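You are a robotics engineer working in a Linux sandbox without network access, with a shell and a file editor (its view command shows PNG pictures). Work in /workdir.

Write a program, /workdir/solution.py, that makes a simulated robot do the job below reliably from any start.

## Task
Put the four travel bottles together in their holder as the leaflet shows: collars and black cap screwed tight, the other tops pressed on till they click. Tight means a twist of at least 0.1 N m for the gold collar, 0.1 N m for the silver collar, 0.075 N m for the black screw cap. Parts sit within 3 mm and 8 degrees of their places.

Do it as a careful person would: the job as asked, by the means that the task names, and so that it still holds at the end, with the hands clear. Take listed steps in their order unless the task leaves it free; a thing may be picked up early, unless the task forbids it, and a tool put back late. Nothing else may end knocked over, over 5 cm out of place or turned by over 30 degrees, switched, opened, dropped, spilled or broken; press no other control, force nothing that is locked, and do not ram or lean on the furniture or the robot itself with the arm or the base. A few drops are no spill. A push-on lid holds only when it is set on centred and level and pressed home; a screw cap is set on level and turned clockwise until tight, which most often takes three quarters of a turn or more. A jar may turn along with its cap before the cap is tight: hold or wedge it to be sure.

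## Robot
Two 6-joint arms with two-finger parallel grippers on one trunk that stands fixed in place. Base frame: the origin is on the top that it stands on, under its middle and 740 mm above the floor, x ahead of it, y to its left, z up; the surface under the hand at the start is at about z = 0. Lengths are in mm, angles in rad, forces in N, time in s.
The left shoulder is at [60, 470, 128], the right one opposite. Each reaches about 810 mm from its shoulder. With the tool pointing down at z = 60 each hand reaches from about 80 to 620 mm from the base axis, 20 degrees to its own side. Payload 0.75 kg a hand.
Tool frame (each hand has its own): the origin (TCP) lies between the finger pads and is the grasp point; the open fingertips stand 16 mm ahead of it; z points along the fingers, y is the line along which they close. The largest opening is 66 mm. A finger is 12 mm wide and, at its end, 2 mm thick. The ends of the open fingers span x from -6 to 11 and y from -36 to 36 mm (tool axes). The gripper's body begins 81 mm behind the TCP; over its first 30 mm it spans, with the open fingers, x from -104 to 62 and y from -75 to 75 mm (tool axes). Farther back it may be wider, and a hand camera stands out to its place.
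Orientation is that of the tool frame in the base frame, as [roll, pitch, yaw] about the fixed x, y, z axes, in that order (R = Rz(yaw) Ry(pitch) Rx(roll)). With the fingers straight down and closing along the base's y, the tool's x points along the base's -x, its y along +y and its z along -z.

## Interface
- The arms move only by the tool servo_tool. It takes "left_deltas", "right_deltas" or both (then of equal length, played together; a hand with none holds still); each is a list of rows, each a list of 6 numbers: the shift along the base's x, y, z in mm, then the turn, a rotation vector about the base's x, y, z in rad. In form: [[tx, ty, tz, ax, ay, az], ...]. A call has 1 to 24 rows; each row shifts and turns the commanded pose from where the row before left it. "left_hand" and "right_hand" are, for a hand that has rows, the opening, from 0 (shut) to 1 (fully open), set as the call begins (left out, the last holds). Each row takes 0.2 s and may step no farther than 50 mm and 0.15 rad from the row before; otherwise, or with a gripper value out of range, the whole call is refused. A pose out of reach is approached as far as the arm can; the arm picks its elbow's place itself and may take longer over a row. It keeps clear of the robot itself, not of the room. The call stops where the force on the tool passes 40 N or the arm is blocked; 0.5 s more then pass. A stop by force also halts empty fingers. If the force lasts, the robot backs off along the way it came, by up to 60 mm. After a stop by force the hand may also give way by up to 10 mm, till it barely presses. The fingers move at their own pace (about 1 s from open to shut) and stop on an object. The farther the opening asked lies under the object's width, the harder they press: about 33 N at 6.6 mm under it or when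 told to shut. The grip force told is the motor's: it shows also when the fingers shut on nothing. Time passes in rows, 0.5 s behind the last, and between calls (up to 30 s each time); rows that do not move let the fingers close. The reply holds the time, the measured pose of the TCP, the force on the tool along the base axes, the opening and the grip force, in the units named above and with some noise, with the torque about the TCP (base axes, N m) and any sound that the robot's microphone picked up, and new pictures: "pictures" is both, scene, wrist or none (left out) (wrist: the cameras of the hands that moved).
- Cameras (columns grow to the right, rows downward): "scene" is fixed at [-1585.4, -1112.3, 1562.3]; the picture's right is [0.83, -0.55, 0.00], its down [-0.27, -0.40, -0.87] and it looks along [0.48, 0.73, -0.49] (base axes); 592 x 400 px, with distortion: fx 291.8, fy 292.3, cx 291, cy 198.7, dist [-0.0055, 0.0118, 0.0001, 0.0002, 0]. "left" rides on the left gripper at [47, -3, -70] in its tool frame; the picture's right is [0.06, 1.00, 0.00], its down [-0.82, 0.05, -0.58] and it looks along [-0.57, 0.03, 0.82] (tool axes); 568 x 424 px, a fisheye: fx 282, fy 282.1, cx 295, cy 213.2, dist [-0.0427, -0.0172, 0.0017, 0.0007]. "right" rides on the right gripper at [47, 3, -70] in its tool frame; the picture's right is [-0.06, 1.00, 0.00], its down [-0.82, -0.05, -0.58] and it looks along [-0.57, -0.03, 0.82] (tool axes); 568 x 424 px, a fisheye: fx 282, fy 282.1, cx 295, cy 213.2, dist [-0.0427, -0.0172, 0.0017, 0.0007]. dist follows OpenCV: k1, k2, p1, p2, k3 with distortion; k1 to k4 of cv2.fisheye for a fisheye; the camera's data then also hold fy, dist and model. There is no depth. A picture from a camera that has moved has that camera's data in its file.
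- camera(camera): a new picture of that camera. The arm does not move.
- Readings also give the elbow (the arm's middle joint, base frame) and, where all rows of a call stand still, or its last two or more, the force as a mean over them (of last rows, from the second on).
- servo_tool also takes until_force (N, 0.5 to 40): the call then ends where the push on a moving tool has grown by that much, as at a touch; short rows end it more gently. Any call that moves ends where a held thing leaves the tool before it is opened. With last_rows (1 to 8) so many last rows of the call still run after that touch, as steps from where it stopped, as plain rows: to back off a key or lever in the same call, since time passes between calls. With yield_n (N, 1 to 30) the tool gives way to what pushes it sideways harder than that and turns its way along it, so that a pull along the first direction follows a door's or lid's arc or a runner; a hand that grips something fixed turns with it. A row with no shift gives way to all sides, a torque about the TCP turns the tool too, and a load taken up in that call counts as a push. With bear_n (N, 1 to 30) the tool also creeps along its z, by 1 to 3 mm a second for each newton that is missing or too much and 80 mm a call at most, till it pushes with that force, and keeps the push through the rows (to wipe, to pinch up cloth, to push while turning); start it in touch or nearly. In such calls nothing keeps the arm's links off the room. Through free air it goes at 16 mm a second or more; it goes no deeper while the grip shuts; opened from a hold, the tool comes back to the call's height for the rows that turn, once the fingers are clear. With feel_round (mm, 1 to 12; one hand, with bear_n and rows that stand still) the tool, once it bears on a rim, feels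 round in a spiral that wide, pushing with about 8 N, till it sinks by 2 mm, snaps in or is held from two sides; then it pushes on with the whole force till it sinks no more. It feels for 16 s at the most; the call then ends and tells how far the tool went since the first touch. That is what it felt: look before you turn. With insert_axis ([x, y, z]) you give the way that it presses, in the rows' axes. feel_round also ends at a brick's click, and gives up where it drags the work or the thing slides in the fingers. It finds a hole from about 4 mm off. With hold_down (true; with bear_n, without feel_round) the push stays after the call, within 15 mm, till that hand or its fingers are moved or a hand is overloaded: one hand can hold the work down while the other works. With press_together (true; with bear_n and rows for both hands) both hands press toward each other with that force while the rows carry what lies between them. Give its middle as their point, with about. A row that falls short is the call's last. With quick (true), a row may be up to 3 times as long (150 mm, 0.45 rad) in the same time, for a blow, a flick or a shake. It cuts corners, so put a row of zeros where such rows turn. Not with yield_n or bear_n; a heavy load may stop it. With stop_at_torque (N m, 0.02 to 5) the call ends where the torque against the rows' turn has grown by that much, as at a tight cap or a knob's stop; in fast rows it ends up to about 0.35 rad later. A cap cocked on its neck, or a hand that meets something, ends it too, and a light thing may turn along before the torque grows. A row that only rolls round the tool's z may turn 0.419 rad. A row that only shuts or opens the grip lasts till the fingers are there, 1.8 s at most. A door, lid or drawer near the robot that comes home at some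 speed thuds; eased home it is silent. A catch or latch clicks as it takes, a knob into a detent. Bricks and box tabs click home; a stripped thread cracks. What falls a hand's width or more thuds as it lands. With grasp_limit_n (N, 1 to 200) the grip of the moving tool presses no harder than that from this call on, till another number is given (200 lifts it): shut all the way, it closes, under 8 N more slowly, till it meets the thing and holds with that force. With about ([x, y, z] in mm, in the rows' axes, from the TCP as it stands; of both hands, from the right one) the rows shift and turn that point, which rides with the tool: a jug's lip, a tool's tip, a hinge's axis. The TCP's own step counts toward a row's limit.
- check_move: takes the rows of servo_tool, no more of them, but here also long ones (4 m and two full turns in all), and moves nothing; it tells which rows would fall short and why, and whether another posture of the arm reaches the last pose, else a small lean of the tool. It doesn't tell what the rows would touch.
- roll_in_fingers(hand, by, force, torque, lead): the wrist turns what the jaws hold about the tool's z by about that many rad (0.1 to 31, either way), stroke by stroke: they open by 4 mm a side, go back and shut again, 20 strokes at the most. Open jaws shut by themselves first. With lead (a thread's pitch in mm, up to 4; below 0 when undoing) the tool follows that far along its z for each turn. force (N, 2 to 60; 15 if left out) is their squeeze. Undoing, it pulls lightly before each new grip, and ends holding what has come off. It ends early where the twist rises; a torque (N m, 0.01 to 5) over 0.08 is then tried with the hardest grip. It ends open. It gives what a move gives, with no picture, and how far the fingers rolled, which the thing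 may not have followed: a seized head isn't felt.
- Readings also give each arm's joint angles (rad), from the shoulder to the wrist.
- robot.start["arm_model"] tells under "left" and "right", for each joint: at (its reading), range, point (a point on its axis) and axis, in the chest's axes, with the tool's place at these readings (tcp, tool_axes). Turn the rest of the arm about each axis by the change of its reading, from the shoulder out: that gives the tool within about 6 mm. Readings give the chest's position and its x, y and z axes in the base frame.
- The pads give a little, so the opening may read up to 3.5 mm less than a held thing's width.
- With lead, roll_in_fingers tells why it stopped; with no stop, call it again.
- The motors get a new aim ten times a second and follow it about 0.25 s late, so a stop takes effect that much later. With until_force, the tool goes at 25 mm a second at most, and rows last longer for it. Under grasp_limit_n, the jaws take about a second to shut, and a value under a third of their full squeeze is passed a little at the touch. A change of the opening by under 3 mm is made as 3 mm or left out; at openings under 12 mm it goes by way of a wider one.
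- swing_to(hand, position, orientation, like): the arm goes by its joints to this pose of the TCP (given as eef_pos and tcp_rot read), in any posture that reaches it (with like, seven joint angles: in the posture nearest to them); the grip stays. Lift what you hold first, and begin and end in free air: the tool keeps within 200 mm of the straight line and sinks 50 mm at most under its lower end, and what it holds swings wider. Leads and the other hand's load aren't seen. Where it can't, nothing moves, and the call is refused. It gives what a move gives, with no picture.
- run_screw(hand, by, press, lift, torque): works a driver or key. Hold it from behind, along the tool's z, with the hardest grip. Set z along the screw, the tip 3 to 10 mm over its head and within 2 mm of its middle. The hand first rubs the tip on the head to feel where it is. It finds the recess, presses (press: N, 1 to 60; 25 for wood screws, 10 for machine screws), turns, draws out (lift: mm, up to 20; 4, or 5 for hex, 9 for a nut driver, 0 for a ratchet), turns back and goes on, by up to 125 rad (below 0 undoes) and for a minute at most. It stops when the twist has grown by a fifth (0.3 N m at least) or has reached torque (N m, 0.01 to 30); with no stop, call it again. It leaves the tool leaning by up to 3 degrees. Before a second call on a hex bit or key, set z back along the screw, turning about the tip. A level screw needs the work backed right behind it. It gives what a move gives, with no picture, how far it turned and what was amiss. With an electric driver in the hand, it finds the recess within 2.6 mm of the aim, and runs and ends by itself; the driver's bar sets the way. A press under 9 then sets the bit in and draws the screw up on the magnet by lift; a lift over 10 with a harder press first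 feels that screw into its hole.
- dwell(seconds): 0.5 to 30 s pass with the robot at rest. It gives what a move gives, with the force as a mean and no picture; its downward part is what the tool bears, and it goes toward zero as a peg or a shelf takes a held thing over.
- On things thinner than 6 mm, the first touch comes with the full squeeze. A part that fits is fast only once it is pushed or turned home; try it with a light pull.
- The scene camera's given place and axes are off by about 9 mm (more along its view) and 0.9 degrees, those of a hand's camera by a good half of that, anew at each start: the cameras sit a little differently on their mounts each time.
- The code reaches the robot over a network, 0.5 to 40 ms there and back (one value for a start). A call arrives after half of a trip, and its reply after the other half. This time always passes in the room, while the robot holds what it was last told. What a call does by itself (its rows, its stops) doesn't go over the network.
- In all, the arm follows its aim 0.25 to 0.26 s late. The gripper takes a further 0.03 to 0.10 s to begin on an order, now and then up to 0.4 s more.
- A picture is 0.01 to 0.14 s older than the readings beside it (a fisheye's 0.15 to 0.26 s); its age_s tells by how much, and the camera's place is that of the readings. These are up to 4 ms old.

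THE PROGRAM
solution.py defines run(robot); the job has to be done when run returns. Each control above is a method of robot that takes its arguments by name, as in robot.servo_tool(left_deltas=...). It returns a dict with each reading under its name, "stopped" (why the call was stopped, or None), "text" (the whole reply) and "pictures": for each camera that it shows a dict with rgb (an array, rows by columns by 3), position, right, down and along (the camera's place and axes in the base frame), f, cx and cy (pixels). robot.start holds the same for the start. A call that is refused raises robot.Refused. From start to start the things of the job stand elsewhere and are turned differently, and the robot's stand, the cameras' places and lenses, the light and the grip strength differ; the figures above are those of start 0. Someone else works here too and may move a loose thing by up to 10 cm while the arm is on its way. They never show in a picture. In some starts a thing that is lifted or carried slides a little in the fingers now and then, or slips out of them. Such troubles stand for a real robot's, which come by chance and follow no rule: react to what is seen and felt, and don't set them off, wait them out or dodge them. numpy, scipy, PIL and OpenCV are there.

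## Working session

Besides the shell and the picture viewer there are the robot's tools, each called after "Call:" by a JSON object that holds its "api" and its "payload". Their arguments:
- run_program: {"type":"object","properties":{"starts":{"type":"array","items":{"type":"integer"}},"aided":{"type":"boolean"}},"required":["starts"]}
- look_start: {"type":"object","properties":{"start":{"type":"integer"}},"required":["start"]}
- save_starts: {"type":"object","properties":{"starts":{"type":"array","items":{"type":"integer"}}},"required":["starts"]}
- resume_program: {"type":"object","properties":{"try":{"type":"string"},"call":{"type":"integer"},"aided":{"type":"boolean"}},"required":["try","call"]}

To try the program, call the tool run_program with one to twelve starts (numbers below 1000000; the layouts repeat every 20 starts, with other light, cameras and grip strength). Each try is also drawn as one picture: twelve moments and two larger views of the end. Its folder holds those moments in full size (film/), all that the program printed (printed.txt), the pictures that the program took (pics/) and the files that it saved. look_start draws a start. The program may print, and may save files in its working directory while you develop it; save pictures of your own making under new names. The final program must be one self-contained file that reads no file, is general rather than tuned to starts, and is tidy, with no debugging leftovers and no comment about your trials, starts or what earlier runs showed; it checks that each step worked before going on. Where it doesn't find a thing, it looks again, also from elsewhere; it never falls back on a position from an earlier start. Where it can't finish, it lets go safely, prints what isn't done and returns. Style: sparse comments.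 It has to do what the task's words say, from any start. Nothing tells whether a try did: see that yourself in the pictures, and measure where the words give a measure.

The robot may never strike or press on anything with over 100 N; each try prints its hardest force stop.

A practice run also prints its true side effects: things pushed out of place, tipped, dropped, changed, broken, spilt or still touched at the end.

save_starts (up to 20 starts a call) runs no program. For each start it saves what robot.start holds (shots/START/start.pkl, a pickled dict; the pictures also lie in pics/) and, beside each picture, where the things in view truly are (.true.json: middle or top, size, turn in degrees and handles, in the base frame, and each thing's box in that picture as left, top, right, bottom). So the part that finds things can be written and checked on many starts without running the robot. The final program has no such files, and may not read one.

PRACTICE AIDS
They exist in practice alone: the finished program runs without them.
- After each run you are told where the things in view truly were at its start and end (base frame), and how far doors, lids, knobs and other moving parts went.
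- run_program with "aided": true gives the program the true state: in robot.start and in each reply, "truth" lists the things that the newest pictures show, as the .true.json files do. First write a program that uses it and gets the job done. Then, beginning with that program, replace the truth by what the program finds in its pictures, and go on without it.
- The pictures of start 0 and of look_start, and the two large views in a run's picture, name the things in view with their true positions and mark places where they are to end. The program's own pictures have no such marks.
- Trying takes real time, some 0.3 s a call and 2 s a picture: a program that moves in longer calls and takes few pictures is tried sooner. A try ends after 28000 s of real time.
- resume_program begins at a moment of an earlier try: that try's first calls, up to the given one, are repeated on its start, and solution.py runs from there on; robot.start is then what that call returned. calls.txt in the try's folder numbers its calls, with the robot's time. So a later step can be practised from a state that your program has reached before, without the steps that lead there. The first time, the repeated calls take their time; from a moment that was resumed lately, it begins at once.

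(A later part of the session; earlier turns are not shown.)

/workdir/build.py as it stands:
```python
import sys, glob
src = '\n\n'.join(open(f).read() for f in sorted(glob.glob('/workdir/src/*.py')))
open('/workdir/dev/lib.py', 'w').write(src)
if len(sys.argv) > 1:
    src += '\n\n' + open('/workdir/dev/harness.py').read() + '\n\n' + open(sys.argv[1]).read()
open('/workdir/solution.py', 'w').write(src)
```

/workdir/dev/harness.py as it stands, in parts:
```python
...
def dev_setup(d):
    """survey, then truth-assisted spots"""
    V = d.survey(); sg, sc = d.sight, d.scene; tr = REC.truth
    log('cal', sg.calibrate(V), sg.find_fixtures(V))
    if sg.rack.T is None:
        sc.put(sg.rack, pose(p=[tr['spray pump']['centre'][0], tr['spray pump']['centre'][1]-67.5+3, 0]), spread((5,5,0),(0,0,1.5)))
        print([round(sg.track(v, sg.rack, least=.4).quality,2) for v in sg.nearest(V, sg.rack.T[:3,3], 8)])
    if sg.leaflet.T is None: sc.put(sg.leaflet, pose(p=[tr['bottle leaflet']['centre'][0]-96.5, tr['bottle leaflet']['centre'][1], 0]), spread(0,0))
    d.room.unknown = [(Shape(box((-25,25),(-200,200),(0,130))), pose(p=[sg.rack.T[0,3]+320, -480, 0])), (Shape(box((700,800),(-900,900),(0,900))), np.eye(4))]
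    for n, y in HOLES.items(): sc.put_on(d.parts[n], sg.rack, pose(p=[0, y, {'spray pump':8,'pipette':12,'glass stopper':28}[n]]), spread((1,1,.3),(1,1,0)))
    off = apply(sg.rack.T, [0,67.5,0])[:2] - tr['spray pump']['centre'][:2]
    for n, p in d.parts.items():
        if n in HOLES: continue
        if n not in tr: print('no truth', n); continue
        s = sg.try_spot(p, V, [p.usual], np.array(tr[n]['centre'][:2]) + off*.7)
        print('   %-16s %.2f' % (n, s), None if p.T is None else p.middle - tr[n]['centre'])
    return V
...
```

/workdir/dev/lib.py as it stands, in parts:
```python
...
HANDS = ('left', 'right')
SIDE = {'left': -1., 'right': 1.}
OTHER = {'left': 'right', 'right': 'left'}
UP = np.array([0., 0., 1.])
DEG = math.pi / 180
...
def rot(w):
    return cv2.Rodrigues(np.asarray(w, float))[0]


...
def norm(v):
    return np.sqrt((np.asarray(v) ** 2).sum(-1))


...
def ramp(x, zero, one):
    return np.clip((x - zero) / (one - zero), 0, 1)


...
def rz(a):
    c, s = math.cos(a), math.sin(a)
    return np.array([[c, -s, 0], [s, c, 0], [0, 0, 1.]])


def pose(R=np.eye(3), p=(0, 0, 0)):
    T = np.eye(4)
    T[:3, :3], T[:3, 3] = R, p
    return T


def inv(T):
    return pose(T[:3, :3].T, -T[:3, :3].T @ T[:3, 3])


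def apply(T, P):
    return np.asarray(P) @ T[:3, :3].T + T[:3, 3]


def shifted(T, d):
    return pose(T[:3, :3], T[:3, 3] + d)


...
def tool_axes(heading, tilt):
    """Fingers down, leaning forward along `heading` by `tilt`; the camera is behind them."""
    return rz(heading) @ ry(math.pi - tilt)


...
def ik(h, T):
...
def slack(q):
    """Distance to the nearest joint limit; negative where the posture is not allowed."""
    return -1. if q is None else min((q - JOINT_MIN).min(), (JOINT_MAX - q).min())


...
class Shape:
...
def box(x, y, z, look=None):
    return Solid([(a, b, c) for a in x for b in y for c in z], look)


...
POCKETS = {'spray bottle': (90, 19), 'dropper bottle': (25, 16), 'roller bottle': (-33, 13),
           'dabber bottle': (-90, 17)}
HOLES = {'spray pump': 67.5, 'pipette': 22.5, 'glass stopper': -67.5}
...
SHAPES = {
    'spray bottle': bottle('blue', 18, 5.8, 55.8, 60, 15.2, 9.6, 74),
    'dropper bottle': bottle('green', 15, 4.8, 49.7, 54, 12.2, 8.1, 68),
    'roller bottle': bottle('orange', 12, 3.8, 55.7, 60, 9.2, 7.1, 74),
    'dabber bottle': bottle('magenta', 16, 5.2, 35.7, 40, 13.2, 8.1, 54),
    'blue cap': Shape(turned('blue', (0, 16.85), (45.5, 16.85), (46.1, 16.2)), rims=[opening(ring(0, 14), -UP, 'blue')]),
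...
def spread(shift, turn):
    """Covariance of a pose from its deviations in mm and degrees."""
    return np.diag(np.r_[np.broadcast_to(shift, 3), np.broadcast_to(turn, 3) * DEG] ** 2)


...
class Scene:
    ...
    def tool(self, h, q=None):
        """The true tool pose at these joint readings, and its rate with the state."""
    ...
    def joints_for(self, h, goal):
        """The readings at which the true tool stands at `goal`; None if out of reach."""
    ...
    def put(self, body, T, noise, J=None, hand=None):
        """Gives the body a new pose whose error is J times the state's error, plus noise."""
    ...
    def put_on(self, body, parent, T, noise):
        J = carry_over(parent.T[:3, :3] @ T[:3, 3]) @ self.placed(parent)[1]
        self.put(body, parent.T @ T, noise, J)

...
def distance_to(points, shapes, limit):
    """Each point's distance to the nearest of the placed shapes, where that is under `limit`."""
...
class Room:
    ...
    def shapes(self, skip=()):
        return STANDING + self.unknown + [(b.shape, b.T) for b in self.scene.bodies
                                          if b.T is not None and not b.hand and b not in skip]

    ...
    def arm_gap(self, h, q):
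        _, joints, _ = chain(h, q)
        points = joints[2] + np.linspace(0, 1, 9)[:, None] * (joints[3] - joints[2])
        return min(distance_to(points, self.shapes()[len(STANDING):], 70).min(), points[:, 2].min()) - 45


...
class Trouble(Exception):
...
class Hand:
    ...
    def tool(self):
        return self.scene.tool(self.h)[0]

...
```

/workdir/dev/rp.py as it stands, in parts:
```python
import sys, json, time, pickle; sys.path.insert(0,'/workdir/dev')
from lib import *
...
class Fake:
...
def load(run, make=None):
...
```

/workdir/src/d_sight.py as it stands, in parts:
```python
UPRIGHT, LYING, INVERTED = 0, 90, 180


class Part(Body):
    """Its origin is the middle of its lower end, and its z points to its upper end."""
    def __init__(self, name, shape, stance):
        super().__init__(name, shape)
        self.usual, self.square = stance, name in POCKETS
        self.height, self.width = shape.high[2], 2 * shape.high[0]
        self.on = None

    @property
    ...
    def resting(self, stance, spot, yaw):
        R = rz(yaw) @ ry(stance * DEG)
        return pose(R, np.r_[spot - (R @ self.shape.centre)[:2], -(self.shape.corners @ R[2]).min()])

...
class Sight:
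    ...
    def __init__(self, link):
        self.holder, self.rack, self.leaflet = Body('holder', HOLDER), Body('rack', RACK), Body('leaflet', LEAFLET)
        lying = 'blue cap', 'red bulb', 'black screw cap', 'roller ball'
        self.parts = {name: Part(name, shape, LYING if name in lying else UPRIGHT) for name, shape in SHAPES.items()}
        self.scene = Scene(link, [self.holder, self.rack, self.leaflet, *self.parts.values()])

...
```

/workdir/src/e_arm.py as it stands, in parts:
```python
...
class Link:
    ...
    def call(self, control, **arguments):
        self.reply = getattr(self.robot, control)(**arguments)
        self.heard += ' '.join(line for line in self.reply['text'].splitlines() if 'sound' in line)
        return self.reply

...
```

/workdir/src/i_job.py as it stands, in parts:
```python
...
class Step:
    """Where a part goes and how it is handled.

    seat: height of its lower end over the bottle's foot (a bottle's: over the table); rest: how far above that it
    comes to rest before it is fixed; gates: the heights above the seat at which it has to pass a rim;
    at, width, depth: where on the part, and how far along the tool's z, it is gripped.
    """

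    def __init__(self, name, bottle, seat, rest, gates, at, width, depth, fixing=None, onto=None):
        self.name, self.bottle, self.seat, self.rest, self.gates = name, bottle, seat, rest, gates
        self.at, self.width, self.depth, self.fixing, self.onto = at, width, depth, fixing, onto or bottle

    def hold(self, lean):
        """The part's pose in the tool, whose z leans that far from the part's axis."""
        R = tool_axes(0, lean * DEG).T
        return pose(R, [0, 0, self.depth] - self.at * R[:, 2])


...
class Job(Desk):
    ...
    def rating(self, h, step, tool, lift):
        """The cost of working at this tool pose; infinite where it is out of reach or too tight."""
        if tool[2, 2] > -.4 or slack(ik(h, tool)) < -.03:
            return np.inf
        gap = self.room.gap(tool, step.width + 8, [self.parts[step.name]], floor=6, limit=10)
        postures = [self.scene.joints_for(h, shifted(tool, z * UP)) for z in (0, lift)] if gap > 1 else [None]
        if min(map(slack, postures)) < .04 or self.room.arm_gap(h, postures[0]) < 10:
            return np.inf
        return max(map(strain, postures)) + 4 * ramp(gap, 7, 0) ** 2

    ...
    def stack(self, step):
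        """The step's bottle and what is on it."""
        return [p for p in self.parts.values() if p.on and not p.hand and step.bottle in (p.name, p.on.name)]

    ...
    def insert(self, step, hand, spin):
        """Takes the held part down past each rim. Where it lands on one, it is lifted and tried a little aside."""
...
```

```bash
cd /workdir && cp -r src /tmp/src_014 && tail -3 runs/014_start0/ctl.txt && grep -n "heard" runs/014_start14/out.txt | head; grep -v "  see " runs/014_start14/out.txt | grep -E "turn [0-9]|plan|done|rests" | cut -c1-170 | sed -n 1,200p | grep -E "plan|done|rests|turn (8|9|10)\." 
```

```text
330 r 2 1 mv [  3   0  14  -6 -10   2] err [-3  0 -7  6  3 -2] mm [0.6 1.  2.4] lead [ 6  1 12 -5 -4  7] play [ 4.6 12.2  7.1  1.1  2.2  4.6]
331 r 5 1 mv [  0  18  65  -1 -77  -2] err [ 0 -1  5  1 -4 -1] mm [-0.4 -0.4 -1.1] lead [ 0 12  4 -1  0 -4] play [ 4.6 12.2  7.   1.1  2.2  4.6]
340 r 5 1 mv [  1 -22 -82   1 105   0] err [ 1  4 -9 -3  6  0] mm [0.3 0.8 0.5] lead [ -1 -15   0   3  -2   0] play [ 4.6 12.3  6.9  1.1  2.1  4.6]
50:   TEXT 123 heard: snap
64:   TEXT 147 heard: snap
[18 48s] spray bottle plan 0.01 left 0 0.0s (267 322 z0 yaw-32 tilt0)
[30 75s] done [-0.39  0.32 -0.01] (290 60 z8 yaw-91 tilt0) None
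[30 75s] dropper bottle plan 0.01 left 0 0.0s (208 148 z0 yaw59 tilt0)
[42 95s] done [-0.07  0.32 -0.01] (290 -5 z8 yaw89 tilt0) None
[42 95s] roller bottle plan 0.30 right 0 0.1s (396 -71 z0 yaw175 tilt0)
[57 123s] done [-0.22 -0.05 -0.  ] (289 -64 z8 yaw-180 tilt0) None
[57 123s] dabber bottle plan 0.17 right 15 0.1s (352 63 z0 yaw-130 tilt0)
[70 145s] done [ 0.49 -0.06 -0.01] (290 -120 z8 yaw-90 tilt0) None
[70 145s] spray pump plan 4.13 right -15 0.1s (350 -253 z8 yaw-90 tilt0)
[86 175s] done [-0.36 -0.04  1.93] (289 60 z20 yaw75 tilt0) (290 60 z8 yaw-91 tilt0)
[86 175s] pipette plan 2.31 right 0 0.1s (350 -298 z12 yaw-90 tilt0)
[100 202s] done [-0.06 -0.13  0.28] (289 -6 z18 yaw-61 tilt0) (290 -5 z8 yaw89 tilt0)
[100 202s] roller ball plan 3.16 right 52 0.1s (163 -169 z0 yaw-148 tilt90)
[117 239s] rests [ 0.13 -0.05  1.07] (290 -63 z75 yaw120 tilt0) (290 -63 z8 yaw-178 tilt0)
[129 262s] done [-0.14  0.02  0.25] (290 -63 z74 yaw119 tilt0) (290 -63 z8 yaw-178 tilt0)
[129 262s] glass stopper plan 0.33 right 0 0.1s (350 -388 z28 yaw-90 tilt0)
[151 298s] done [ 0.06 -0.   -0.28] (290 -121 z20 yaw-44 tilt0) (290 -121 z8 yaw-90 tilt0)
[151 298s] gold collar plan 0.34 right -15 0.1s (255 -439 z0 yaw122 tilt0)
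[173 336s] rests [-0.56 -0.27  4.03] (290 60 z77 yaw-28 tilt0) (290 60 z8 yaw-90 tilt0)
[199 388s]   turn 8.29 z -5.2 lead 10 F[ 1 -3 10] M[0.05 0.16 0.1 ] op 26.5 13N (291 59 z74 yaw-147 tilt1) (290 59 z8 yaw-91 tilt1) 
[207 407s]   turn 8.98 z -4.7 lead 6 F[ 3 -3  8] M[0.11 0.11 0.12] op 25.8 13N (288 61 z73 yaw173 tilt2) (289 61 z8 yaw-90 tilt2) 
[208 408s]   turn 9.67 z -5.5 lead 12 F[0 0 6] M[ 0.13 -0.07  0.18] op 26.5 15N (289 60 z73 yaw150 tilt1) (289 60 z8 yaw-91 tilt1) 
[209 410s]   turn 10.35 z -3.6 lead 16 F[ 3 -6  8] M[ 0.03 -0.05  0.25] op 24.8 14N (286 62 z73 yaw150 tilt4) (288 61 z8 yaw-90 tilt4) 
[247 480s] done [-0.  0.  0.] (301 104 z56 yaw155 tilt47) (296 79 z11 yaw-79 tilt47)
[247 480s] silver collar plan 0.04 left 0 0.1s (312 201 z0 yaw-179 tilt0)
[309 584s]   turn 8.28 z -6.2 lead 9 F[-4  8  5] M[-0.12 -0.08  0.11] op 23.1 13N (290 -4 z68 yaw24 tilt1) (290 -5 z8 yaw88 tilt1) 
[310 586s]   turn 8.96 z -8.2 lead 12 F[  4 -12   9] M[ 0.13 -0.06  0.1 ] op 22.9 15N (291 -4 z67 yaw-18 tilt1) (290 -5 z8 yaw88 tilt1) 
[311 587s]   turn 9.65 z -8.9 lead 18 F[ 0 -3  7] M[-0.04  0.05  0.24] op 23.1 16N (290 -5 z67 yaw-53 tilt0) (290 -5 z8 yaw87 tilt0) 
[312 589s]   turn 10.33 z -11.8 lead 14 F[-5  7  3] M[-0.17 -0.07  0.2 ] op 23.3 16N (290 -5 z67 yaw-53 tilt1) (290 -5 z8 yaw87 tilt1) 
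[348 658s] done [0. 0. 0.] (366 28 z-1 yaw171 tilt90) (361 -5 z0 yaw171 tilt90)
[348 658s] black screw cap plan 3.86 right 60 0.1s (201 -94 z0 yaw76 tilt90)
[371 699s] rests [ 0.11 -0.02  7.12] (290 -63 z76 yaw166 tilt0) (290 -63 z8 yaw-180 tilt0)
[399 750s]   turn 8.21 z -6.4 lead 21 F[-1  0  8] M[-0.13  0.02  0.17] op 21.2 16N (290 -63 z72 yaw56 tilt0) (290 -63 z8 yaw177 tilt0) 
[411 772s]   turn 8.89 z -5.9 lead 16 F[0 0 7] M[-0.06  0.12  0.1 ] op 20.8 13N (289 -62 z72 yaw17 tilt1) (290 -63 z8 yaw177 tilt1) 
[412 774s]   turn 9.57 z -7.3 lead 21 F[-1 -4  7] M[0.07 0.02 0.27] op 20.8 13N (290 -63 z72 yaw-18 tilt0) (290 -63 z8 yaw177 tilt0) 
[413 776s]   turn 10.26 z -8.2 lead 7 F[ 0 -3 11] M[-0.1  -0.01  0.27] op 17.6 13N (291 -58 z71 yaw-14 tilt5) (291 -61 z8 yaw180 tilt5) 
[414 778s]   turn 10.94 z -9.6 lead 20 F[-4 -4 13] M[-0.06  0.13  0.32] op 14.5 13N (292 -56 z72 yaw-15 tilt6) (291 -60 z8 yaw180 tilt6) 
[417 781s] done [0.11 0.13 1.72] (290 -63 z72 yaw-14 tilt0) (290 -63 z8 yaw180 tilt0)
[417 781s] spray head plan 0.55 right -15 0.1s (354 -69 z0 yaw146 tilt0)
[438 815s] rests [0. 0. 2.] (314 20 z26 yaw-135 tilt180) (296 79 z11 yaw-79 tilt47)
[441 826s] red bulb plan 2.23 left 52 0.1s (358 305 z-1 yaw-157 tilt88)
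[455 855s] rests [ 0. -0.  2.] (296 0 z4 yaw-126 tilt142) (362 -4 z0 yaw171 tilt90)
[456 860s] blue cap plan 4.50 right -52 0.0s (297 -291 z0 yaw-118 tilt90)
[478 900s] rests [-0. -0.  2.] (143 1 z-1 yaw-50 tilt90) (289 74 z9 yaw-90 tilt60)
```

```bash
cd /workdir && rm src/i_job.py && cat > src/i_plan.py <<'E'
# ---------------------------------------------------------------- choosing grasps

class Step:
    """Where a part goes and how it is handled.

    seat: height of its lower end over the bottle's foot (a bottle's: over the table); rest: how far above that it
    comes to rest before it is fixed; gates: the heights above the seat at which it has to pass a rim;
    at, width, depth: where on the part, and how far along the tool's z, it is gripped;
    onto: the part that it is centred on; twist: what makes it tight, in N m.
    """

    def __init__(self, name, bottle, seat, rest, gates, at, width, depth, onto=None, twist=None):
        self.name, self.bottle, self.seat, self.rest, self.gates = name, bottle, seat, rest, gates
        self.at, self.width, self.depth, self.onto, self.twist = at, width, depth, onto or bottle, twist

    def hold(self, lean):
        """The part's pose in the tool, whose z leans that far from the part's axis."""
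        R = tool_axes(0, lean * DEG).T
        return pose(R, [0, 0, self.depth] - self.at * R[:, 2])


STEPS = [
    Step('spray bottle', None, 8, 0, [18], 68, 19.2, 10),
    Step('dropper bottle', None, 8, 0, [18], 62, 16.2, 10),
    Step('roller bottle', None, 8, 0, [18], 68, 14.2, 10),
    Step('dabber bottle', None, 8, 0, [18], 48, 16.2, 10),
    Step('spray pump', 'spray bottle', 12.5, 0, [61.5, 7.5], 71, 12.1, 10),
    Step('pipette', 'dropper bottle', 10.5, 0, [57.5], 67, 8.2, 10),
    Step('roller ball', 'roller bottle', 66, 1, [8], 14, 14, 12.5),
    Step('glass stopper', 'dabber bottle', 12, 1, [42, 8], 54, 17.3, 9),
    Step('gold collar', 'spray bottle', 65, 5, [33, 11], 10, 27.2, 11.5, 'spray pump', .1),
    Step('silver collar', 'dropper bottle', 59, 4.5, [25, 12], 8.5, 24, 10.5, twist=.1),
    Step('black screw cap', 'roller bottle', 64, 4.5, [25, 10], 18, 22, 10, twist=.075),
    Step('spray head', 'spray bottle', 90.5, 1.5, [7.5], 8.5, 14, 10.5, 'spray pump'),
    Step('red bulb', 'dropper bottle', 73, 2, [11], 17, 17.8, 11.5, 'pipette'),
    Step('blue cap', 'spray bottle', 67, 2, [38, 12], 30, 33.7, 7)]
SPINS = np.arange(0, 360, 15) * DEG
LEANS = sorted({sign * lean for lean in (0, 15, 30, 45, 52, 60, 75, 90, 110, 125) for sign in (1, -1)})
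SKEW = np.where(np.arange(len(SPINS)) % 6, np.inf, 0)
STAGING_AREAS = (180, 0), (380, 0), (260, -270), (260, 270)


class Place:
    """A pose to put a part in, the cost of each grasp there, and the cost of the rest of the way."""

    def __init__(self, T, lift, costs, onward):
        self.T, self.lift, self.costs, self.onward = T, lift, costs, onward


class Planner(Desk):
    def target(self, step):
        if step.bottle:
            bottle, mate = self.parts[step.bottle].T, self.parts[step.onto]
            aside = apply(inv(bottle) @ mate.T, [0, 0, mate.height])[:2] if mate.on else (0, 0)
            return bottle @ pose(p=(*aside, step.seat))
        return self.sight.holder.T @ pose(p=(0, POCKETS[step.name][0], step.seat))

    def lift(self, part):
        """How far the part has to rise to come free."""
        return max(30, part.on.T[2, 3] + part.on.shape.high[2] - part.T[2, 3] + 10 if part.on else 0)

    def rating(self, h, step, tool, lift):
        """The cost of working at this tool pose; infinite where it is out of reach or too tight."""
        if tool[2, 2] > -.4 or abs(tool[2, 1]) > .45 or slack(ik(h, tool)) < -.03:
            return np.inf
        gap = self.room.gap(tool, step.width + 8, [self.parts[step.name]], floor=6, limit=10)
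        postures = [self.scene.joints_for(h, shifted(tool, z * UP)) for z in (0, lift)] if gap > 1 else [None]
        if min(map(slack, postures)) < .04 or self.room.arm_gap(h, postures[0]) < 10:
            return np.inf
        return max(map(strain, postures)) + 4 * ramp(gap, 7, 0) ** 2 + 6 * tool[2, 1] ** 2 + math.acos(min(1, -tool[2, 2])) ** 2

    def ratings(self, h, step, T, hold, lift):
        tools = T @ np.array([pose(rz(spin)) for spin in SPINS]) @ inv(hold)
        return np.array([self.rating(h, step, tool, lift) for tool in tools])

    def costs(self, step, T, lift):
        """For each hand, lean and spin: the cost of gripping the part where it has the pose T."""
        return np.array([[self.ratings(h, step, T, step.hold(lean), lift) for lean in LEANS] for h in HANDS])

    def free_spots(self, part):
        grid = np.stack(np.meshgrid(np.arange(120, 480, 15), np.arange(-400, 401, 15), 15), -1).reshape(-1, 3)
        room = distance_to(grid, self.room.shapes([part]), 80)
        return [grid[np.argmin(norm(grid[:, :2] - area) + 12 * (80 - room)), :2] for area in STAGING_AREAS]

    def places(self, step):
        """The part's own place, then poses on the table from which it could be taken afresh."""
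        part, target, lift = self.parts[step.name], self.target(step), step.gates[0] + 20
        own = Place(target, lift, self.costs(step, target, lift), 0.)
        yield own
        stances = [(UPRIGHT, 0)] * (part.height < 3.2 * part.foot)
        stances += [(LYING, yaw * DEG) for yaw in range(0, 360, 45) if part.height > 1.2 * part.width and not part.square]
        for spot in self.free_spots(part):
            for stance, yaw in stances:
                T = part.resting(stance, spot, yaw)
                costs = self.costs(step, T, 30)
                yield Place(T, 30, costs, 2.5 + min((costs.min(2) + own.costs.min(2)).min(), 30))

    def plan(self, step):
        """The hand, hold and spin to take the part with."""
        part, best = self.parts[step.name], (np.inf,)
        start = self.costs(step, part.T, self.lift(part) + 3)
        start[HANDS.index(OTHER[self.active])] += .3
        for place in self.places(step):
            total = start[..., None] + place.costs[..., None, :] + place.onward
            if part.square and not place.onward:
                total = total + [np.roll(SKEW, k) for k in range(len(SPINS))]
            best = min(best, (total.min(), *np.unravel_index(total.argmin(), total.shape)))
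            if best[0] < 5.5 or np.isinf(start.min()):
                break
        if np.isinf(best[0]):
            raise Trouble('no way to grip it')
        return HANDS[best[1]], step.hold(LEANS[best[2]]), SPINS[best[3]]

    def destination(self, step, own=True):
        """Where to put the held part, given how it lies in the fingers: the place and the spin about its axis."""
        part, best = self.parts[step.name], (np.inf, None, None)
        for place in self.places(step):
            if own or place.onward:
                total = self.ratings(part.hand, step, place.T, part.T, place.lift) + place.onward
                total += SKEW if part.square and not place.onward else 0
                if total.min() < best[0]:
                    best = total.min(), place, SPINS[total.argmin()]
                if best[0] < 5.5:
                    break
        if np.isinf(best[0]):
            raise Trouble('nowhere to put it')
        return best[1:]

    def upright_grasp(self, step):
        """The hand, hold and spin to fix a resting part with; for a screw, with the wrist wound back."""
        part = self.parts[step.name]
        for lean in (0,) if step.twist else (0, 15, -15):
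            hold = step.hold(lean)
            costs = np.array([self.ratings(h, step, part.T, hold, 22) + .3 * (h != self.active) for h in HANDS])
            if np.isfinite(costs.min()):
                i, k = np.unravel_index(costs.argmin(), costs.shape)
                h = HANDS[i]
                if step.twist:
                    k = min(np.nonzero(np.isfinite(costs[i]))[0], key=lambda n: SIDE[h] * self.scene.joints_for(
                        h, part.T @ pose(rz(SPINS[n])) @ inv(hold))[5])
                return h, hold, SPINS[k]
        raise Trouble('no way to grip it')
E
python - <<'E'
import re
s=open('/workdir/src/d_sight.py').read()
s=s.replace("""        self.on = None
""","""        self.foot = 2 * shape.corners[shape.corners[:, 2] < .5, 0].max()
        self.on, self.fast = None, False
""",1)
open('/workdir/src/d_sight.py','w').write(s)
s=open('/workdir/src/e_arm.py').read()
s=s.replace("""' '.join(line for line in self.reply['text'].splitlines() if 'sound' in line)""","""' '.join(line for line in self.reply['text'].splitlines() if line.startswith('heard'))""")
open('/workdir/src/e_arm.py','w').write(s)
E
python build.py
cat > /tmp/c.py <<'E'
import sys; sys.path.insert(0,'/workdir/dev')
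from rp import *
R0=pickle.load(open('/workdir/shots/0/start.pkl','rb'))
rng=np.random.default_rng(int(sys.argv[1]))
for s in map(int,sys.argv[2:]):
    t={}
    for c in ('scene','left','right'):
        for x in json.load(open(f'/workdir/shots/{s}/pics/000_{c}.true.json'))['things']: t[x['name']]=x
    d=Planner(Fake(R0)); sg,sc=d.sight,d.scene
    px,py=t['spray pump']['centre'][:2]
    sc.put(sg.holder,pose(p=[px-60,py+222.5,0]),spread(0,0)); sc.put(sg.rack,pose(p=[px,py-67.5,0]),spread(0,0))
    L=t.get('bottle leaflet',dict(centre=[px+230,py+222],yaw=-90)); Rl=rz((L['yaw']+90)*DEG)
    sc.put(sg.leaflet,pose(Rl,np.r_[L['centre'][:2],0]-Rl@[96.5,0,0]),spread(0,0))
    d.room.unknown=[(Shape(box((-25,25),(-200,200),(0,130))), pose(p=[px+320, -480, 0])), (Shape(box((700,800),(-900,900),(0,900))), np.eye(4))]
    for n,p in d.parts.items():
        if n in HOLES: sc.put_on(p,sg.rack,pose(p=[0,HOLES[n],{'spray pump':8.5,'pipette':12.5,'glass stopper':28}[n]]),spread(0,0)); p.on=sg.rack
        elif n in t: sc.put(p,p.resting(p.usual,np.array(t[n]['centre'][:2]),t[n]['yaw']*DEG if p.square else rng.uniform(0,6.28)),spread(0,0))
    out=[]; t0=time.process_time()
    for st in STEPS:
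        p=d.parts[st.name]; txt=''
        try:
            for leg in range(5):
                if p.T is None: break
                h,hold,spin=d.plan(st); d.active=h; c=d.rating(h,st,p.T@pose(rz(spin))@inv(hold),d.lift(p))
                lean=round(np.degrees(np.arctan2(hold[0,2],-hold[2,2])))
                p.T,p.hand,p.on=hold@pose(rz(-spin)),h,None
                place,sp=d.destination(st); c2=d.rating(h,st,place.T@pose(rz(sp))@inv(p.T),place.lift)
                p.T,p.hand=place.T@pose(rz(sp)),None
                txt+='%s%d(%.1f,%.1f)%s'%(h[0],lean,c,c2,('>U>' if p.stance==UPRIGHT else '>L>') if place.onward else '')
                if not place.onward: break
            p.T=d.target(st); p.on=d.parts[st.bottle] if st.bottle else sg.holder
            if st.rest: h,hold,_=d.upright_grasp(st); txt+='' if hold[2,2]<-.99 else ' FIXLEAN'
        except Trouble as e:
            txt+=' !!'+str(e); p.hand=None; p.T=d.target(st); p.on=d.parts[st.bottle] if st.bottle else sg.holder
        if '>' in txt or '!' in txt or 'FIX' in txt or st.name in HOLES: out.append(st.name.split()[-1][:4]+('B' if 'blue' in st.name else '')+':'+txt)
    print(s,'%.0fs'%(time.process_time()-t0),' '.join(out),flush=True)
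E
(python /tmp/c.py 0 0 1 2 3 4 5 6 7 8 9 > /tmp/a0.txt 2>&1 & python /tmp/c.py 1 10 11 12 13 14 15 16 17 18 19 > /tmp/a1.txt 2>&1; wait; cat /tmp/a0.txt /tmp/a1.txt)
```

```text
Traceback (most recent call last):
  File "/tmp/c.py", line 24, in <module>
    h,hold,spin=d.plan(st); d.active=h; c=d.rating(h,st,p.T@pose(rz(spin))@inv(hold),d.lift(p))
                ~~~~~~^^^^
  File "/workdir/dev/lib.py", line 1472, in plan
    for place in self.places(step):
                 ~~~~~~~~~~~^^^^^^
  File "/workdir/dev/lib.py", line 1459, in places
    stances = [(UPRIGHT, 0)] * (part.height < 3.2 * part.foot)
              ~~~~~~~~~~~~~~~^~~~~~~~~~~~~~~~~~~~~~~~~~~~~~~~~
TypeError: can't multiply sequence by non-int of type 'numpy.bool'
Traceback (most recent call last):
  File "/tmp/c.py", line 24, in <module>
    h,hold,spin=d.plan(st); d.active=h; c=d.rating(h,st,p.T@pose(rz(spin))@inv(hold),d.lift(p))
                ~~~~~~^^^^
  File "/workdir/dev/lib.py", line 1472, in plan
    for place in self.places(step):
                 ~~~~~~~~~~~^^^^^^
  File "/workdir/dev/lib.py", line 1459, in places
    stances = [(UPRIGHT, 0)] * (part.height < 3.2 * part.foot)
              ~~~~~~~~~~~~~~~^~~~~~~~~~~~~~~~~~~~~~~~~~~~~~~~~
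TypeError: can't multiply sequence by non-int of type 'numpy.bool'
```

```bash
cd /workdir && sed -i 's/stances = \[(UPRIGHT, 0)\] \* (part.height < 3.2 \* part.foot)/stances = [(UPRIGHT, 0)] if part.height < 3.45 * part.foot else []/' src/i_plan.py && python build.py && (python /tmp/c.py 0 0 1 2 3 4 5 6 7 8 9 > /tmp/a0.txt 2>&1 & python /tmp/c.py 1 10 11 12 13 14 15 16 17 18 19 > /tmp/a1.txt 2>&1; wait; cat /tmp/a0.txt /tmp/a1.txt)
```

```text
0 18s pump:r0(1.0,1.0) pipe:r0(1.0,1.0) ball:r90(0.0,0.3)>L>l-52(0.7,1.7) stop:r0(0.3,0.0) bulb:r-90(0.0,0.0)>L>l60(1.1,1.5) capB:r110(0.7,0.1)>L>l-60(1.4,1.5)
1 18s pump:l45(3.8,3.2) pipe:r30(3.0,2.9) ball:r90(0.1,0.0)>L>r-60(0.5,2.2) stop:r0(0.3,0.0) cap:r110(0.1,0.1)>L>r60(1.0,1.4) capB:l-90(0.5,0.0)>L>l-60(1.4,1.5)
2 17s pump:r30(2.9,2.6) pipe:r0(1.0,1.3) ball:r-90(0.1,0.0)>L>l-60(0.5,2.2) stop:r0(0.3,0.0) capB:r-90(0.0,0.0)>L>l60(0.8,1.3)
3 17s pump:l45(3.8,3.2) pipe:r30(3.0,2.9) stop:r0(0.3,0.0) cap:l90(0.1,0.0)>L>l60(1.1,1.4) capB:r-90(0.0,0.0)>L>l60(1.0,1.3)
4 14s pump:l45(3.8,3.2) pipe:r30(3.0,2.9) ball:r-90(0.0,0.0)>L>l60(0.8,2.1) stop:r0(0.3,0.0) capB:r-90(0.1,0.0)>L>l60(1.0,1.3)
5 14s pump:r15(2.0,1.7) pipe:r0(1.0,1.0) stop:r0(0.3,0.0) capB:r90(0.2,0.0)>L>l-60(1.4,1.5)
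6 15s pump:r0(1.0,1.0) pipe:r0(1.0,1.0) ball:r-90(0.0,0.0)>L>l-52(0.8,1.7) stop:r0(0.3,0.0) bulb:r90(0.0,0.3)>L>l60(0.5,1.4)
7 18s pump:r15(2.0,1.7) pipe:r0(1.0,1.0) ball:r-90(0.0,0.0)>L>l-52(0.7,1.7) stop:r0(0.3,0.0) cap: !!no way to grip it bulb:l-110(0.5,0.3)>L>l-60(1.0,1.6) capB:r90(0.0,0.0)>L>l-60(1.4,1.5)
8 12s pump:r15(2.0,1.7) pipe:r0(1.0,1.0) stop:r0(0.3,0.0)
9 16s pump:l45(3.8,3.2) pipe:r30(3.0,2.9) ball:r-90(0.8,0.2)>L>r-60(0.5,2.2) stop:r0(0.3,0.0)
10 17s pump:r30(3.0,3.3) pipe:r15(2.0,1.9) ball:r90(2.0,0.3)>L>l-52(1.0,1.7) stop:r0(0.3,0.0) capB:r-90(0.3,0.0)>L>l60(0.5,1.3)
11 12s pump:r30(3.0,2.6) pipe:r15(2.0,1.8) stop:r0(0.3,0.0)
12 14s pump:r0(1.0,1.0) pipe:r0(1.0,1.0) ball: !!no way to grip it stop:r0(0.3,0.0) bulb:l90(0.0,0.1)>L>l60(0.5,1.4)
13 18s pump:r30(3.0,2.6) pipe:r15(2.0,1.8) stop:r0(0.3,0.0) bulb:r-90(0.1,0.0)>L>r-52(0.4,1.2) capB:r-125(3.6,0.5)>L>l-60(0.5,1.5)
14 17s pump:r15(2.0,1.7) pipe:r0(1.0,1.0) stop:r0(0.3,0.0) cap:l90(0.5,0.0)>L>l60(1.1,1.5) capB:r-110(2.0,0.2)>L>l60(1.0,1.4)
15 14s pump:r15(2.0,1.7) pipe:r0(1.0,1.0) ball:r90(0.1,0.1)>L>r-52(0.6,1.7) stop:r0(0.3,0.0)
16 13s pump:r0(1.0,1.0) pipe:r0(1.0,1.0) ball:r-90(0.0,0.0)>L>l-52(0.7,1.6) stop:r0(0.3,0.0) cap:l90(0.5,0.0)>L>l-52(0.7,1.1)
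17 14s pump:r30(3.0,3.6) pipe:r15(2.0,1.9) ball:r-110(0.4,0.6)>L>r-52(0.5,1.7) stop:r0(0.3,0.0) cap: !!no way to grip it
18 13s pump:r0(1.0,2.5) pipe:r0(1.0,1.0) stop:r0(0.3,0.0) capB:r-90(0.9,0.0)>L>l60(0.8,1.4)
19 14s pump:r30(2.9,2.6) pipe:r0(1.0,1.3) stop:r0(0.3,0.0) cap:r-90(0.0,0.0)>L>l60(0.5,1.4)
```

```bash
cd /workdir && sed -i 's/t\[n\]\[.yaw.\]\*DEG if p.square else rng.uniform(0,6.28)/(t[n]["yaw"]+180*int(sys.argv[1]))*DEG/' /tmp/c.py && sed -i "s/if '>' in txt or '!' in txt or 'FIX' in txt or st.name in HOLES:/if '!' in txt or 'FIX' in txt or txt.count('>')>2 or c>3.9 or c2>3.9:/" /tmp/c.py && (python /tmp/c.py 0 $(seq 0 19) > /tmp/a0.txt 2>&1 & python /tmp/c.py 1 $(seq 0 19) > /tmp/a1.txt 2>&1; wait; cat /tmp/a0.txt /tmp/a1.txt | grep ':'); python - <<'E'
import json
for s,n in ((7,'black screw cap'),(12,'roller ball'),(17,'black screw cap')):
    t={}
    for c in ('scene','left','right'):
        for x in json.load(open(f'/workdir/shots/{s}/pics/000_{c}.true.json'))['things']: t[x['name']]=x
    px,py=t['spray pump']['centre'][:2]
    print(s,'holder',px-60,py+222.5,t[n]['centre'],t[n]['yaw'])
E
```

```text
7 13s cap: !!no way to grip it
17 17s cap: !!no way to grip it
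7 19s cap: !!no way to grip it
12 15s ball: !!no way to grip it
17 12s cap: !!no way to grip it
7 holder 290.0 -30.5 [239.0, -43.0, 11.0] 84.0
12 holder 240.0 -80.5 [287.0, -112.0, 7.0] 44.0
17 holder 240.0 70.5 [192.0, 18.0, 11.0] 92.0
```

```bash
cd /workdir && cat > src/i_plan.py <<'E'
# ---------------------------------------------------------------- choosing grasps

SPINS = np.arange(0, 360, 15) * DEG
LEANS = sorted({sign * lean for lean in (0, 15, 30, 45, 52, 60, 75, 90, 110, 125, 140) for sign in (1, -1)})
SKEW = np.where(np.arange(len(SPINS)) % 6, np.inf, 0)
STAGING_AREAS = (180, 0), (380, 0), (260, -270), (260, 270)


class Grip:
    """T is the part's pose in the tool; the fingers meet it that far up its axis, where it is that wide."""

    def __init__(self, R, at, depth, width, cost=0.):
        self.T, self.at, self.width, self.cost = pose(R, [0, 0, depth] - at * R[:, 2]), at, width, cost


class Step:
    """Where a part goes and how it is handled.

    seat: height of its lower end over the bottle's foot (a bottle's: over the table); rest: how far above that it
    comes to rest before it is fixed; gates: the heights above the seat at which it has to pass a rim;
    at, width, depth: where on the part, and how far along the tool's z, it is gripped;
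    onto: the part that it is centred on; twist: what makes it tight, in N m.
    """

    def __init__(self, name, bottle, seat, rest, gates, at, width, depth, onto=None, twist=None):
        self.name, self.bottle, self.seat, self.rest, self.gates = name, bottle, seat, rest, gates
        self.onto, self.twist = onto or bottle, twist
        self.grips = {lean: Grip(tool_axes(0, lean * DEG).T, at, depth, width) for lean in LEANS}
        if name in ROLLING:
            length = SHAPES[name].high[2]
            for side in (1, -1):
                self.grips['ends', side] = Grip(rot([side * math.pi / 2, 0, 0]), length / 2, depth, length, 2.)


STEPS = [
    Step('spray bottle', None, 8, 0, [18], 68, 19.2, 10),
    Step('dropper bottle', None, 8, 0, [18], 62, 16.2, 10),
    Step('roller bottle', None, 8, 0, [18], 68, 14.2, 10),
    Step('dabber bottle', None, 8, 0, [18], 48, 16.2, 10),
    Step('spray pump', 'spray bottle', 12.5, 0, [61.5, 7.5], 71, 12.1, 10),
    Step('pipette', 'dropper bottle', 10.5, 0, [57.5], 67, 8.2, 10),
    Step('roller ball', 'roller bottle', 66, 1, [8], 14, 14, 12.5),
    Step('glass stopper', 'dabber bottle', 12, 1, [42, 8], 54, 17.3, 9),
    Step('gold collar', 'spray bottle', 65, 5, [33, 11], 10, 27.2, 11.5, 'spray pump', .1),
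    Step('silver collar', 'dropper bottle', 59, 4.5, [25, 12], 8.5, 24, 10.5, twist=.1),
    Step('black screw cap', 'roller bottle', 64, 4.5, [25, 10], 18, 22, 10, twist=.075),
    Step('spray head', 'spray bottle', 90.5, 1.5, [7.5], 8.5, 14, 10.5, 'spray pump'),
    Step('red bulb', 'dropper bottle', 73, 2, [11], 17, 17.8, 11.5, 'pipette'),
    Step('blue cap', 'spray bottle', 67, 2, [38, 12], 30, 33.7, 7)]


class Place:
    """A pose to put a part in, the cost of each grasp there, and the cost of the rest of the way."""

    def __init__(self, T, lift, costs, onward):
        self.T, self.lift, self.costs, self.onward = T, lift, costs, onward


class Planner(Desk):
    def base(self, step):
        return self.parts[step.bottle] if step.bottle else self.sight.holder

    def target(self, step):
        if step.bottle:
            bottle, mate = self.base(step).T, self.parts[step.onto]
            aside = apply(inv(bottle) @ mate.T, [0, 0, mate.height])[:2] if mate.on else (0, 0)
            return bottle @ pose(p=(*aside, step.seat))
        return self.base(step).T @ pose(p=(0, POCKETS[step.name][0], step.seat))

    def lift(self, part):
        """How far the part has to rise to come free."""
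        return max(30, part.on.T[2, 3] + part.on.shape.high[2] - part.T[2, 3] + 10 if part.on else 0)

    def rating(self, h, part, tool, width, lift):
        """The cost of working at this tool pose; infinite where it is out of reach or too tight."""
        if tool[2, 2] > -.4 or abs(tool[2, 1]) > .45 or slack(ik(h, tool)) < -.03:
            return np.inf
        gap = self.room.gap(tool, width + 8, [part], floor=6, limit=10)
        postures = [self.scene.joints_for(h, shifted(tool, z * UP)) for z in (0, lift)] if gap > 1 else [None]
        if min(map(slack, postures)) < .04 or self.room.arm_gap(h, postures[0]) < 10:
            return np.inf
        tilt = math.acos(min(1, -tool[2, 2]))
        return max(map(strain, postures)) + 4 * ramp(gap, 7, 0) ** 2 + 6 * tool[2, 1] ** 2 + tilt ** 2

    def ratings(self, h, part, T, hold, width, lift):
        tools = T @ np.array([pose(rz(spin)) for spin in SPINS]) @ inv(hold)
        return np.array([self.rating(h, part, tool, width, lift) for tool in tools])

    def costs(self, step, T, lift):
        """For each hand, grip and spin: the cost of gripping the part where it has the pose T."""
        return np.array([[self.ratings(h, self.parts[step.name], T, grip.T, grip.width, lift) + grip.cost / 2
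                          for grip in step.grips.values()] for h in HANDS])

    def free_spots(self, part):
        grid = np.stack(np.meshgrid(np.arange(120, 480, 15), np.arange(-400, 401, 15), 15), -1).reshape(-1, 3)
        room = distance_to(grid, self.room.shapes([part]), 80)
        return [grid[np.argmin(norm(grid[:, :2] - area) + 12 * (80 - room)), :2] for area in STAGING_AREAS]

    def places(self, step):
        """The part's own place, then poses on the table from which it could be taken afresh."""
        part, target, lift = self.parts[step.name], self.target(step), step.gates[0] + 20
        own = Place(target, lift, self.costs(step, target, lift), 0.)
        yield own
        stances = [(UPRIGHT, 0)] if part.height < 3.45 * part.foot else []
        if part.height > 1.2 * part.width and not part.square:
            stances += [(LYING, yaw * DEG) for yaw in range(0, 360, 45)]
        for spot in self.free_spots(part):
            for stance, yaw in stances:
                T = part.resting(stance, spot, yaw)
                costs = self.costs(step, T, 30)
                yield Place(T, 30, costs, 2.5 + min((costs.min(2) + own.costs.min(2)).min(), 30))

    def plan(self, step):
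        """The hand, grip and spin to take the part with."""
        part, best = self.parts[step.name], (np.inf,)
        start = self.costs(step, part.T, self.lift(part) + 3)
        start[HANDS.index(OTHER[self.active])] += .3
        for place in self.places(step):
            total = start[..., None] + place.costs[..., None, :] + place.onward
            if part.square and not place.onward:
                total = total + [np.roll(SKEW, k) for k in range(len(SPINS))]
            best = min(best, (total.min(), *np.unravel_index(total.argmin(), total.shape)))
            if best[0] < 5.5 or np.isinf(start.min()):
                break
        if np.isinf(best[0]):
            raise Trouble('no way to grip it')
        return HANDS[best[1]], list(step.grips.values())[best[2]], SPINS[best[3]]

    def destination(self, step, width, reluctance):
        """Where to put the held part, given how it lies in the fingers: the place and the spin about its axis."""
        part, best = self.parts[step.name], (np.inf, None, None)
        for place in self.places(step):
            total = self.ratings(part.hand, part, place.T, part.T, width, place.lift) + (place.onward or reluctance)
            if part.square and not place.onward:
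                total += SKEW
            if total.min() < best[0]:
                best = total.min(), place, SPINS[total.argmin()]
            if best[0] < 5.5:
                break
        if np.isinf(best[0]):
            raise Trouble('nowhere to put it')
        return best[1:]

    def upright_grasp(self, step):
        """The hand, grip and spin to fix a resting part with; for a screw, with the wrist wound back."""
        part = self.parts[step.name]
        for grip in [step.grips[lean] for lean in ((0,) if step.twist else (0, 15, -15))]:
            costs = np.array([self.ratings(h, part, part.T, grip.T, grip.width, 22) + .3 * (h != self.active) for h in HANDS])
            if np.isfinite(costs.min()):
                i, k = np.unravel_index(costs.argmin(), costs.shape)
                h = HANDS[i]
                if step.twist:
                    k = min(np.nonzero(np.isfinite(costs[i]))[0], key=lambda n: SIDE[h] * self.scene.joints_for(
                        h, part.T @ pose(rz(SPINS[n])) @ inv(grip.T))[5])
                return h, grip, SPINS[k]
        raise Trouble('no way to grip it')
E
python - <<'E'
s=open('/workdir/src/d_sight.py').read()
s=s.replace("""UPRIGHT, LYING, INVERTED = 0, 90, 180
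""","""UPRIGHT, LYING, INVERTED = 0, 90, 180
CAPS = 'blue cap', 'black screw cap'
ROLLING = *CAPS, 'red bulb', 'roller ball'
""")
s=s.replace("""        lying = 'blue cap', 'red bulb', 'black screw cap', 'roller ball'
""","").replace("name in lying","name in ROLLING")
open('/workdir/src/d_sight.py','w').write(s)
s=open('/tmp/c.py').read()
s=s.replace("h,hold,spin=d.plan(st); d.active=h; c=d.rating(h,st,p.T@pose(rz(spin))@inv(hold),d.lift(p))","h,g,spin=d.plan(st); hold=g.T; d.active=h; c=d.rating(h,p,p.T@pose(rz(spin))@inv(hold),g.width,d.lift(p))")
s=s.replace("lean=round(np.degrees(np.arctan2(hold[0,2],-hold[2,2])))","lean=[k for k,v in st.grips.items() if v is g][0]").replace("'%s%d(","'%s%s(")
s=s.replace("d.destination(st); c2=d.rating(h,st,place.T@pose(rz(sp))@inv(p.T),place.lift)","d.destination(st,g.width,0); c2=d.rating(h,p,place.T@pose(rz(sp))@inv(p.T),g.width,place.lift)")
s=s.replace("h,hold,_=d.upright_grasp(st); txt+='' if hold[2,2]","h,g,_=d.upright_grasp(st); txt+='' if g.T[2,2]").replace("if '!' in txt or","if 'ends' in txt or '!' in txt or")
open('/tmp/c.py','w').write(s)
E
python build.py; (python /tmp/c.py 0 7 12 17 > /tmp/a0.txt 2>&1 & python /tmp/c.py 1 7 12 17 > /tmp/a1.txt 2>&1; wait; cat /tmp/a0.txt /tmp/a1.txt)
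```

```text
7 17s cap:r('ends', -1)(0.2,0.1)>L>l-60(1.1,1.5)
12 15s 
17 23s cap:l('ends', -1)(0.2,0.0)>L>l-60(0.6,1.4) capB:r('ends', 1)(0.7,0.1)>L>l-60(0.5,1.3)
7 26s cap:r('ends', 1)(0.2,0.2)>L>l-60(1.1,1.5)
12 16s ball: !!no way to grip it
17 17s cap:l('ends', 1)(0.2,0.1)>L>l60(1.3,1.5)
```

```bash
cd /workdir && ls src && python - <<'E'
s=open('/workdir/src/i_plan.py').read()
s=s.replace("if gap > 1 else [None]","if gap > -1 else [None]").replace("4 * ramp(gap, 7, 0) ** 2 + 6 * tool[2, 1] ** 2 + tilt ** 2","4 * ramp(gap, 7, 0) ** 2 + 8 * ramp(gap, 1, -1) + 6 * tool[2, 1] ** 2 + tilt ** 2")
open('/workdir/src/i_plan.py','w').write(s)
E
python build.py; python /tmp/c.py 1 12
```

```text
a_geo.py
b_shapes.py
b_things.py
c_view.py
d_scene.py
d_search.py
d_sight.py
e_arm.py
f_room.py
g_hand.py
h_desk.py
i_plan.py
12 20s 
```

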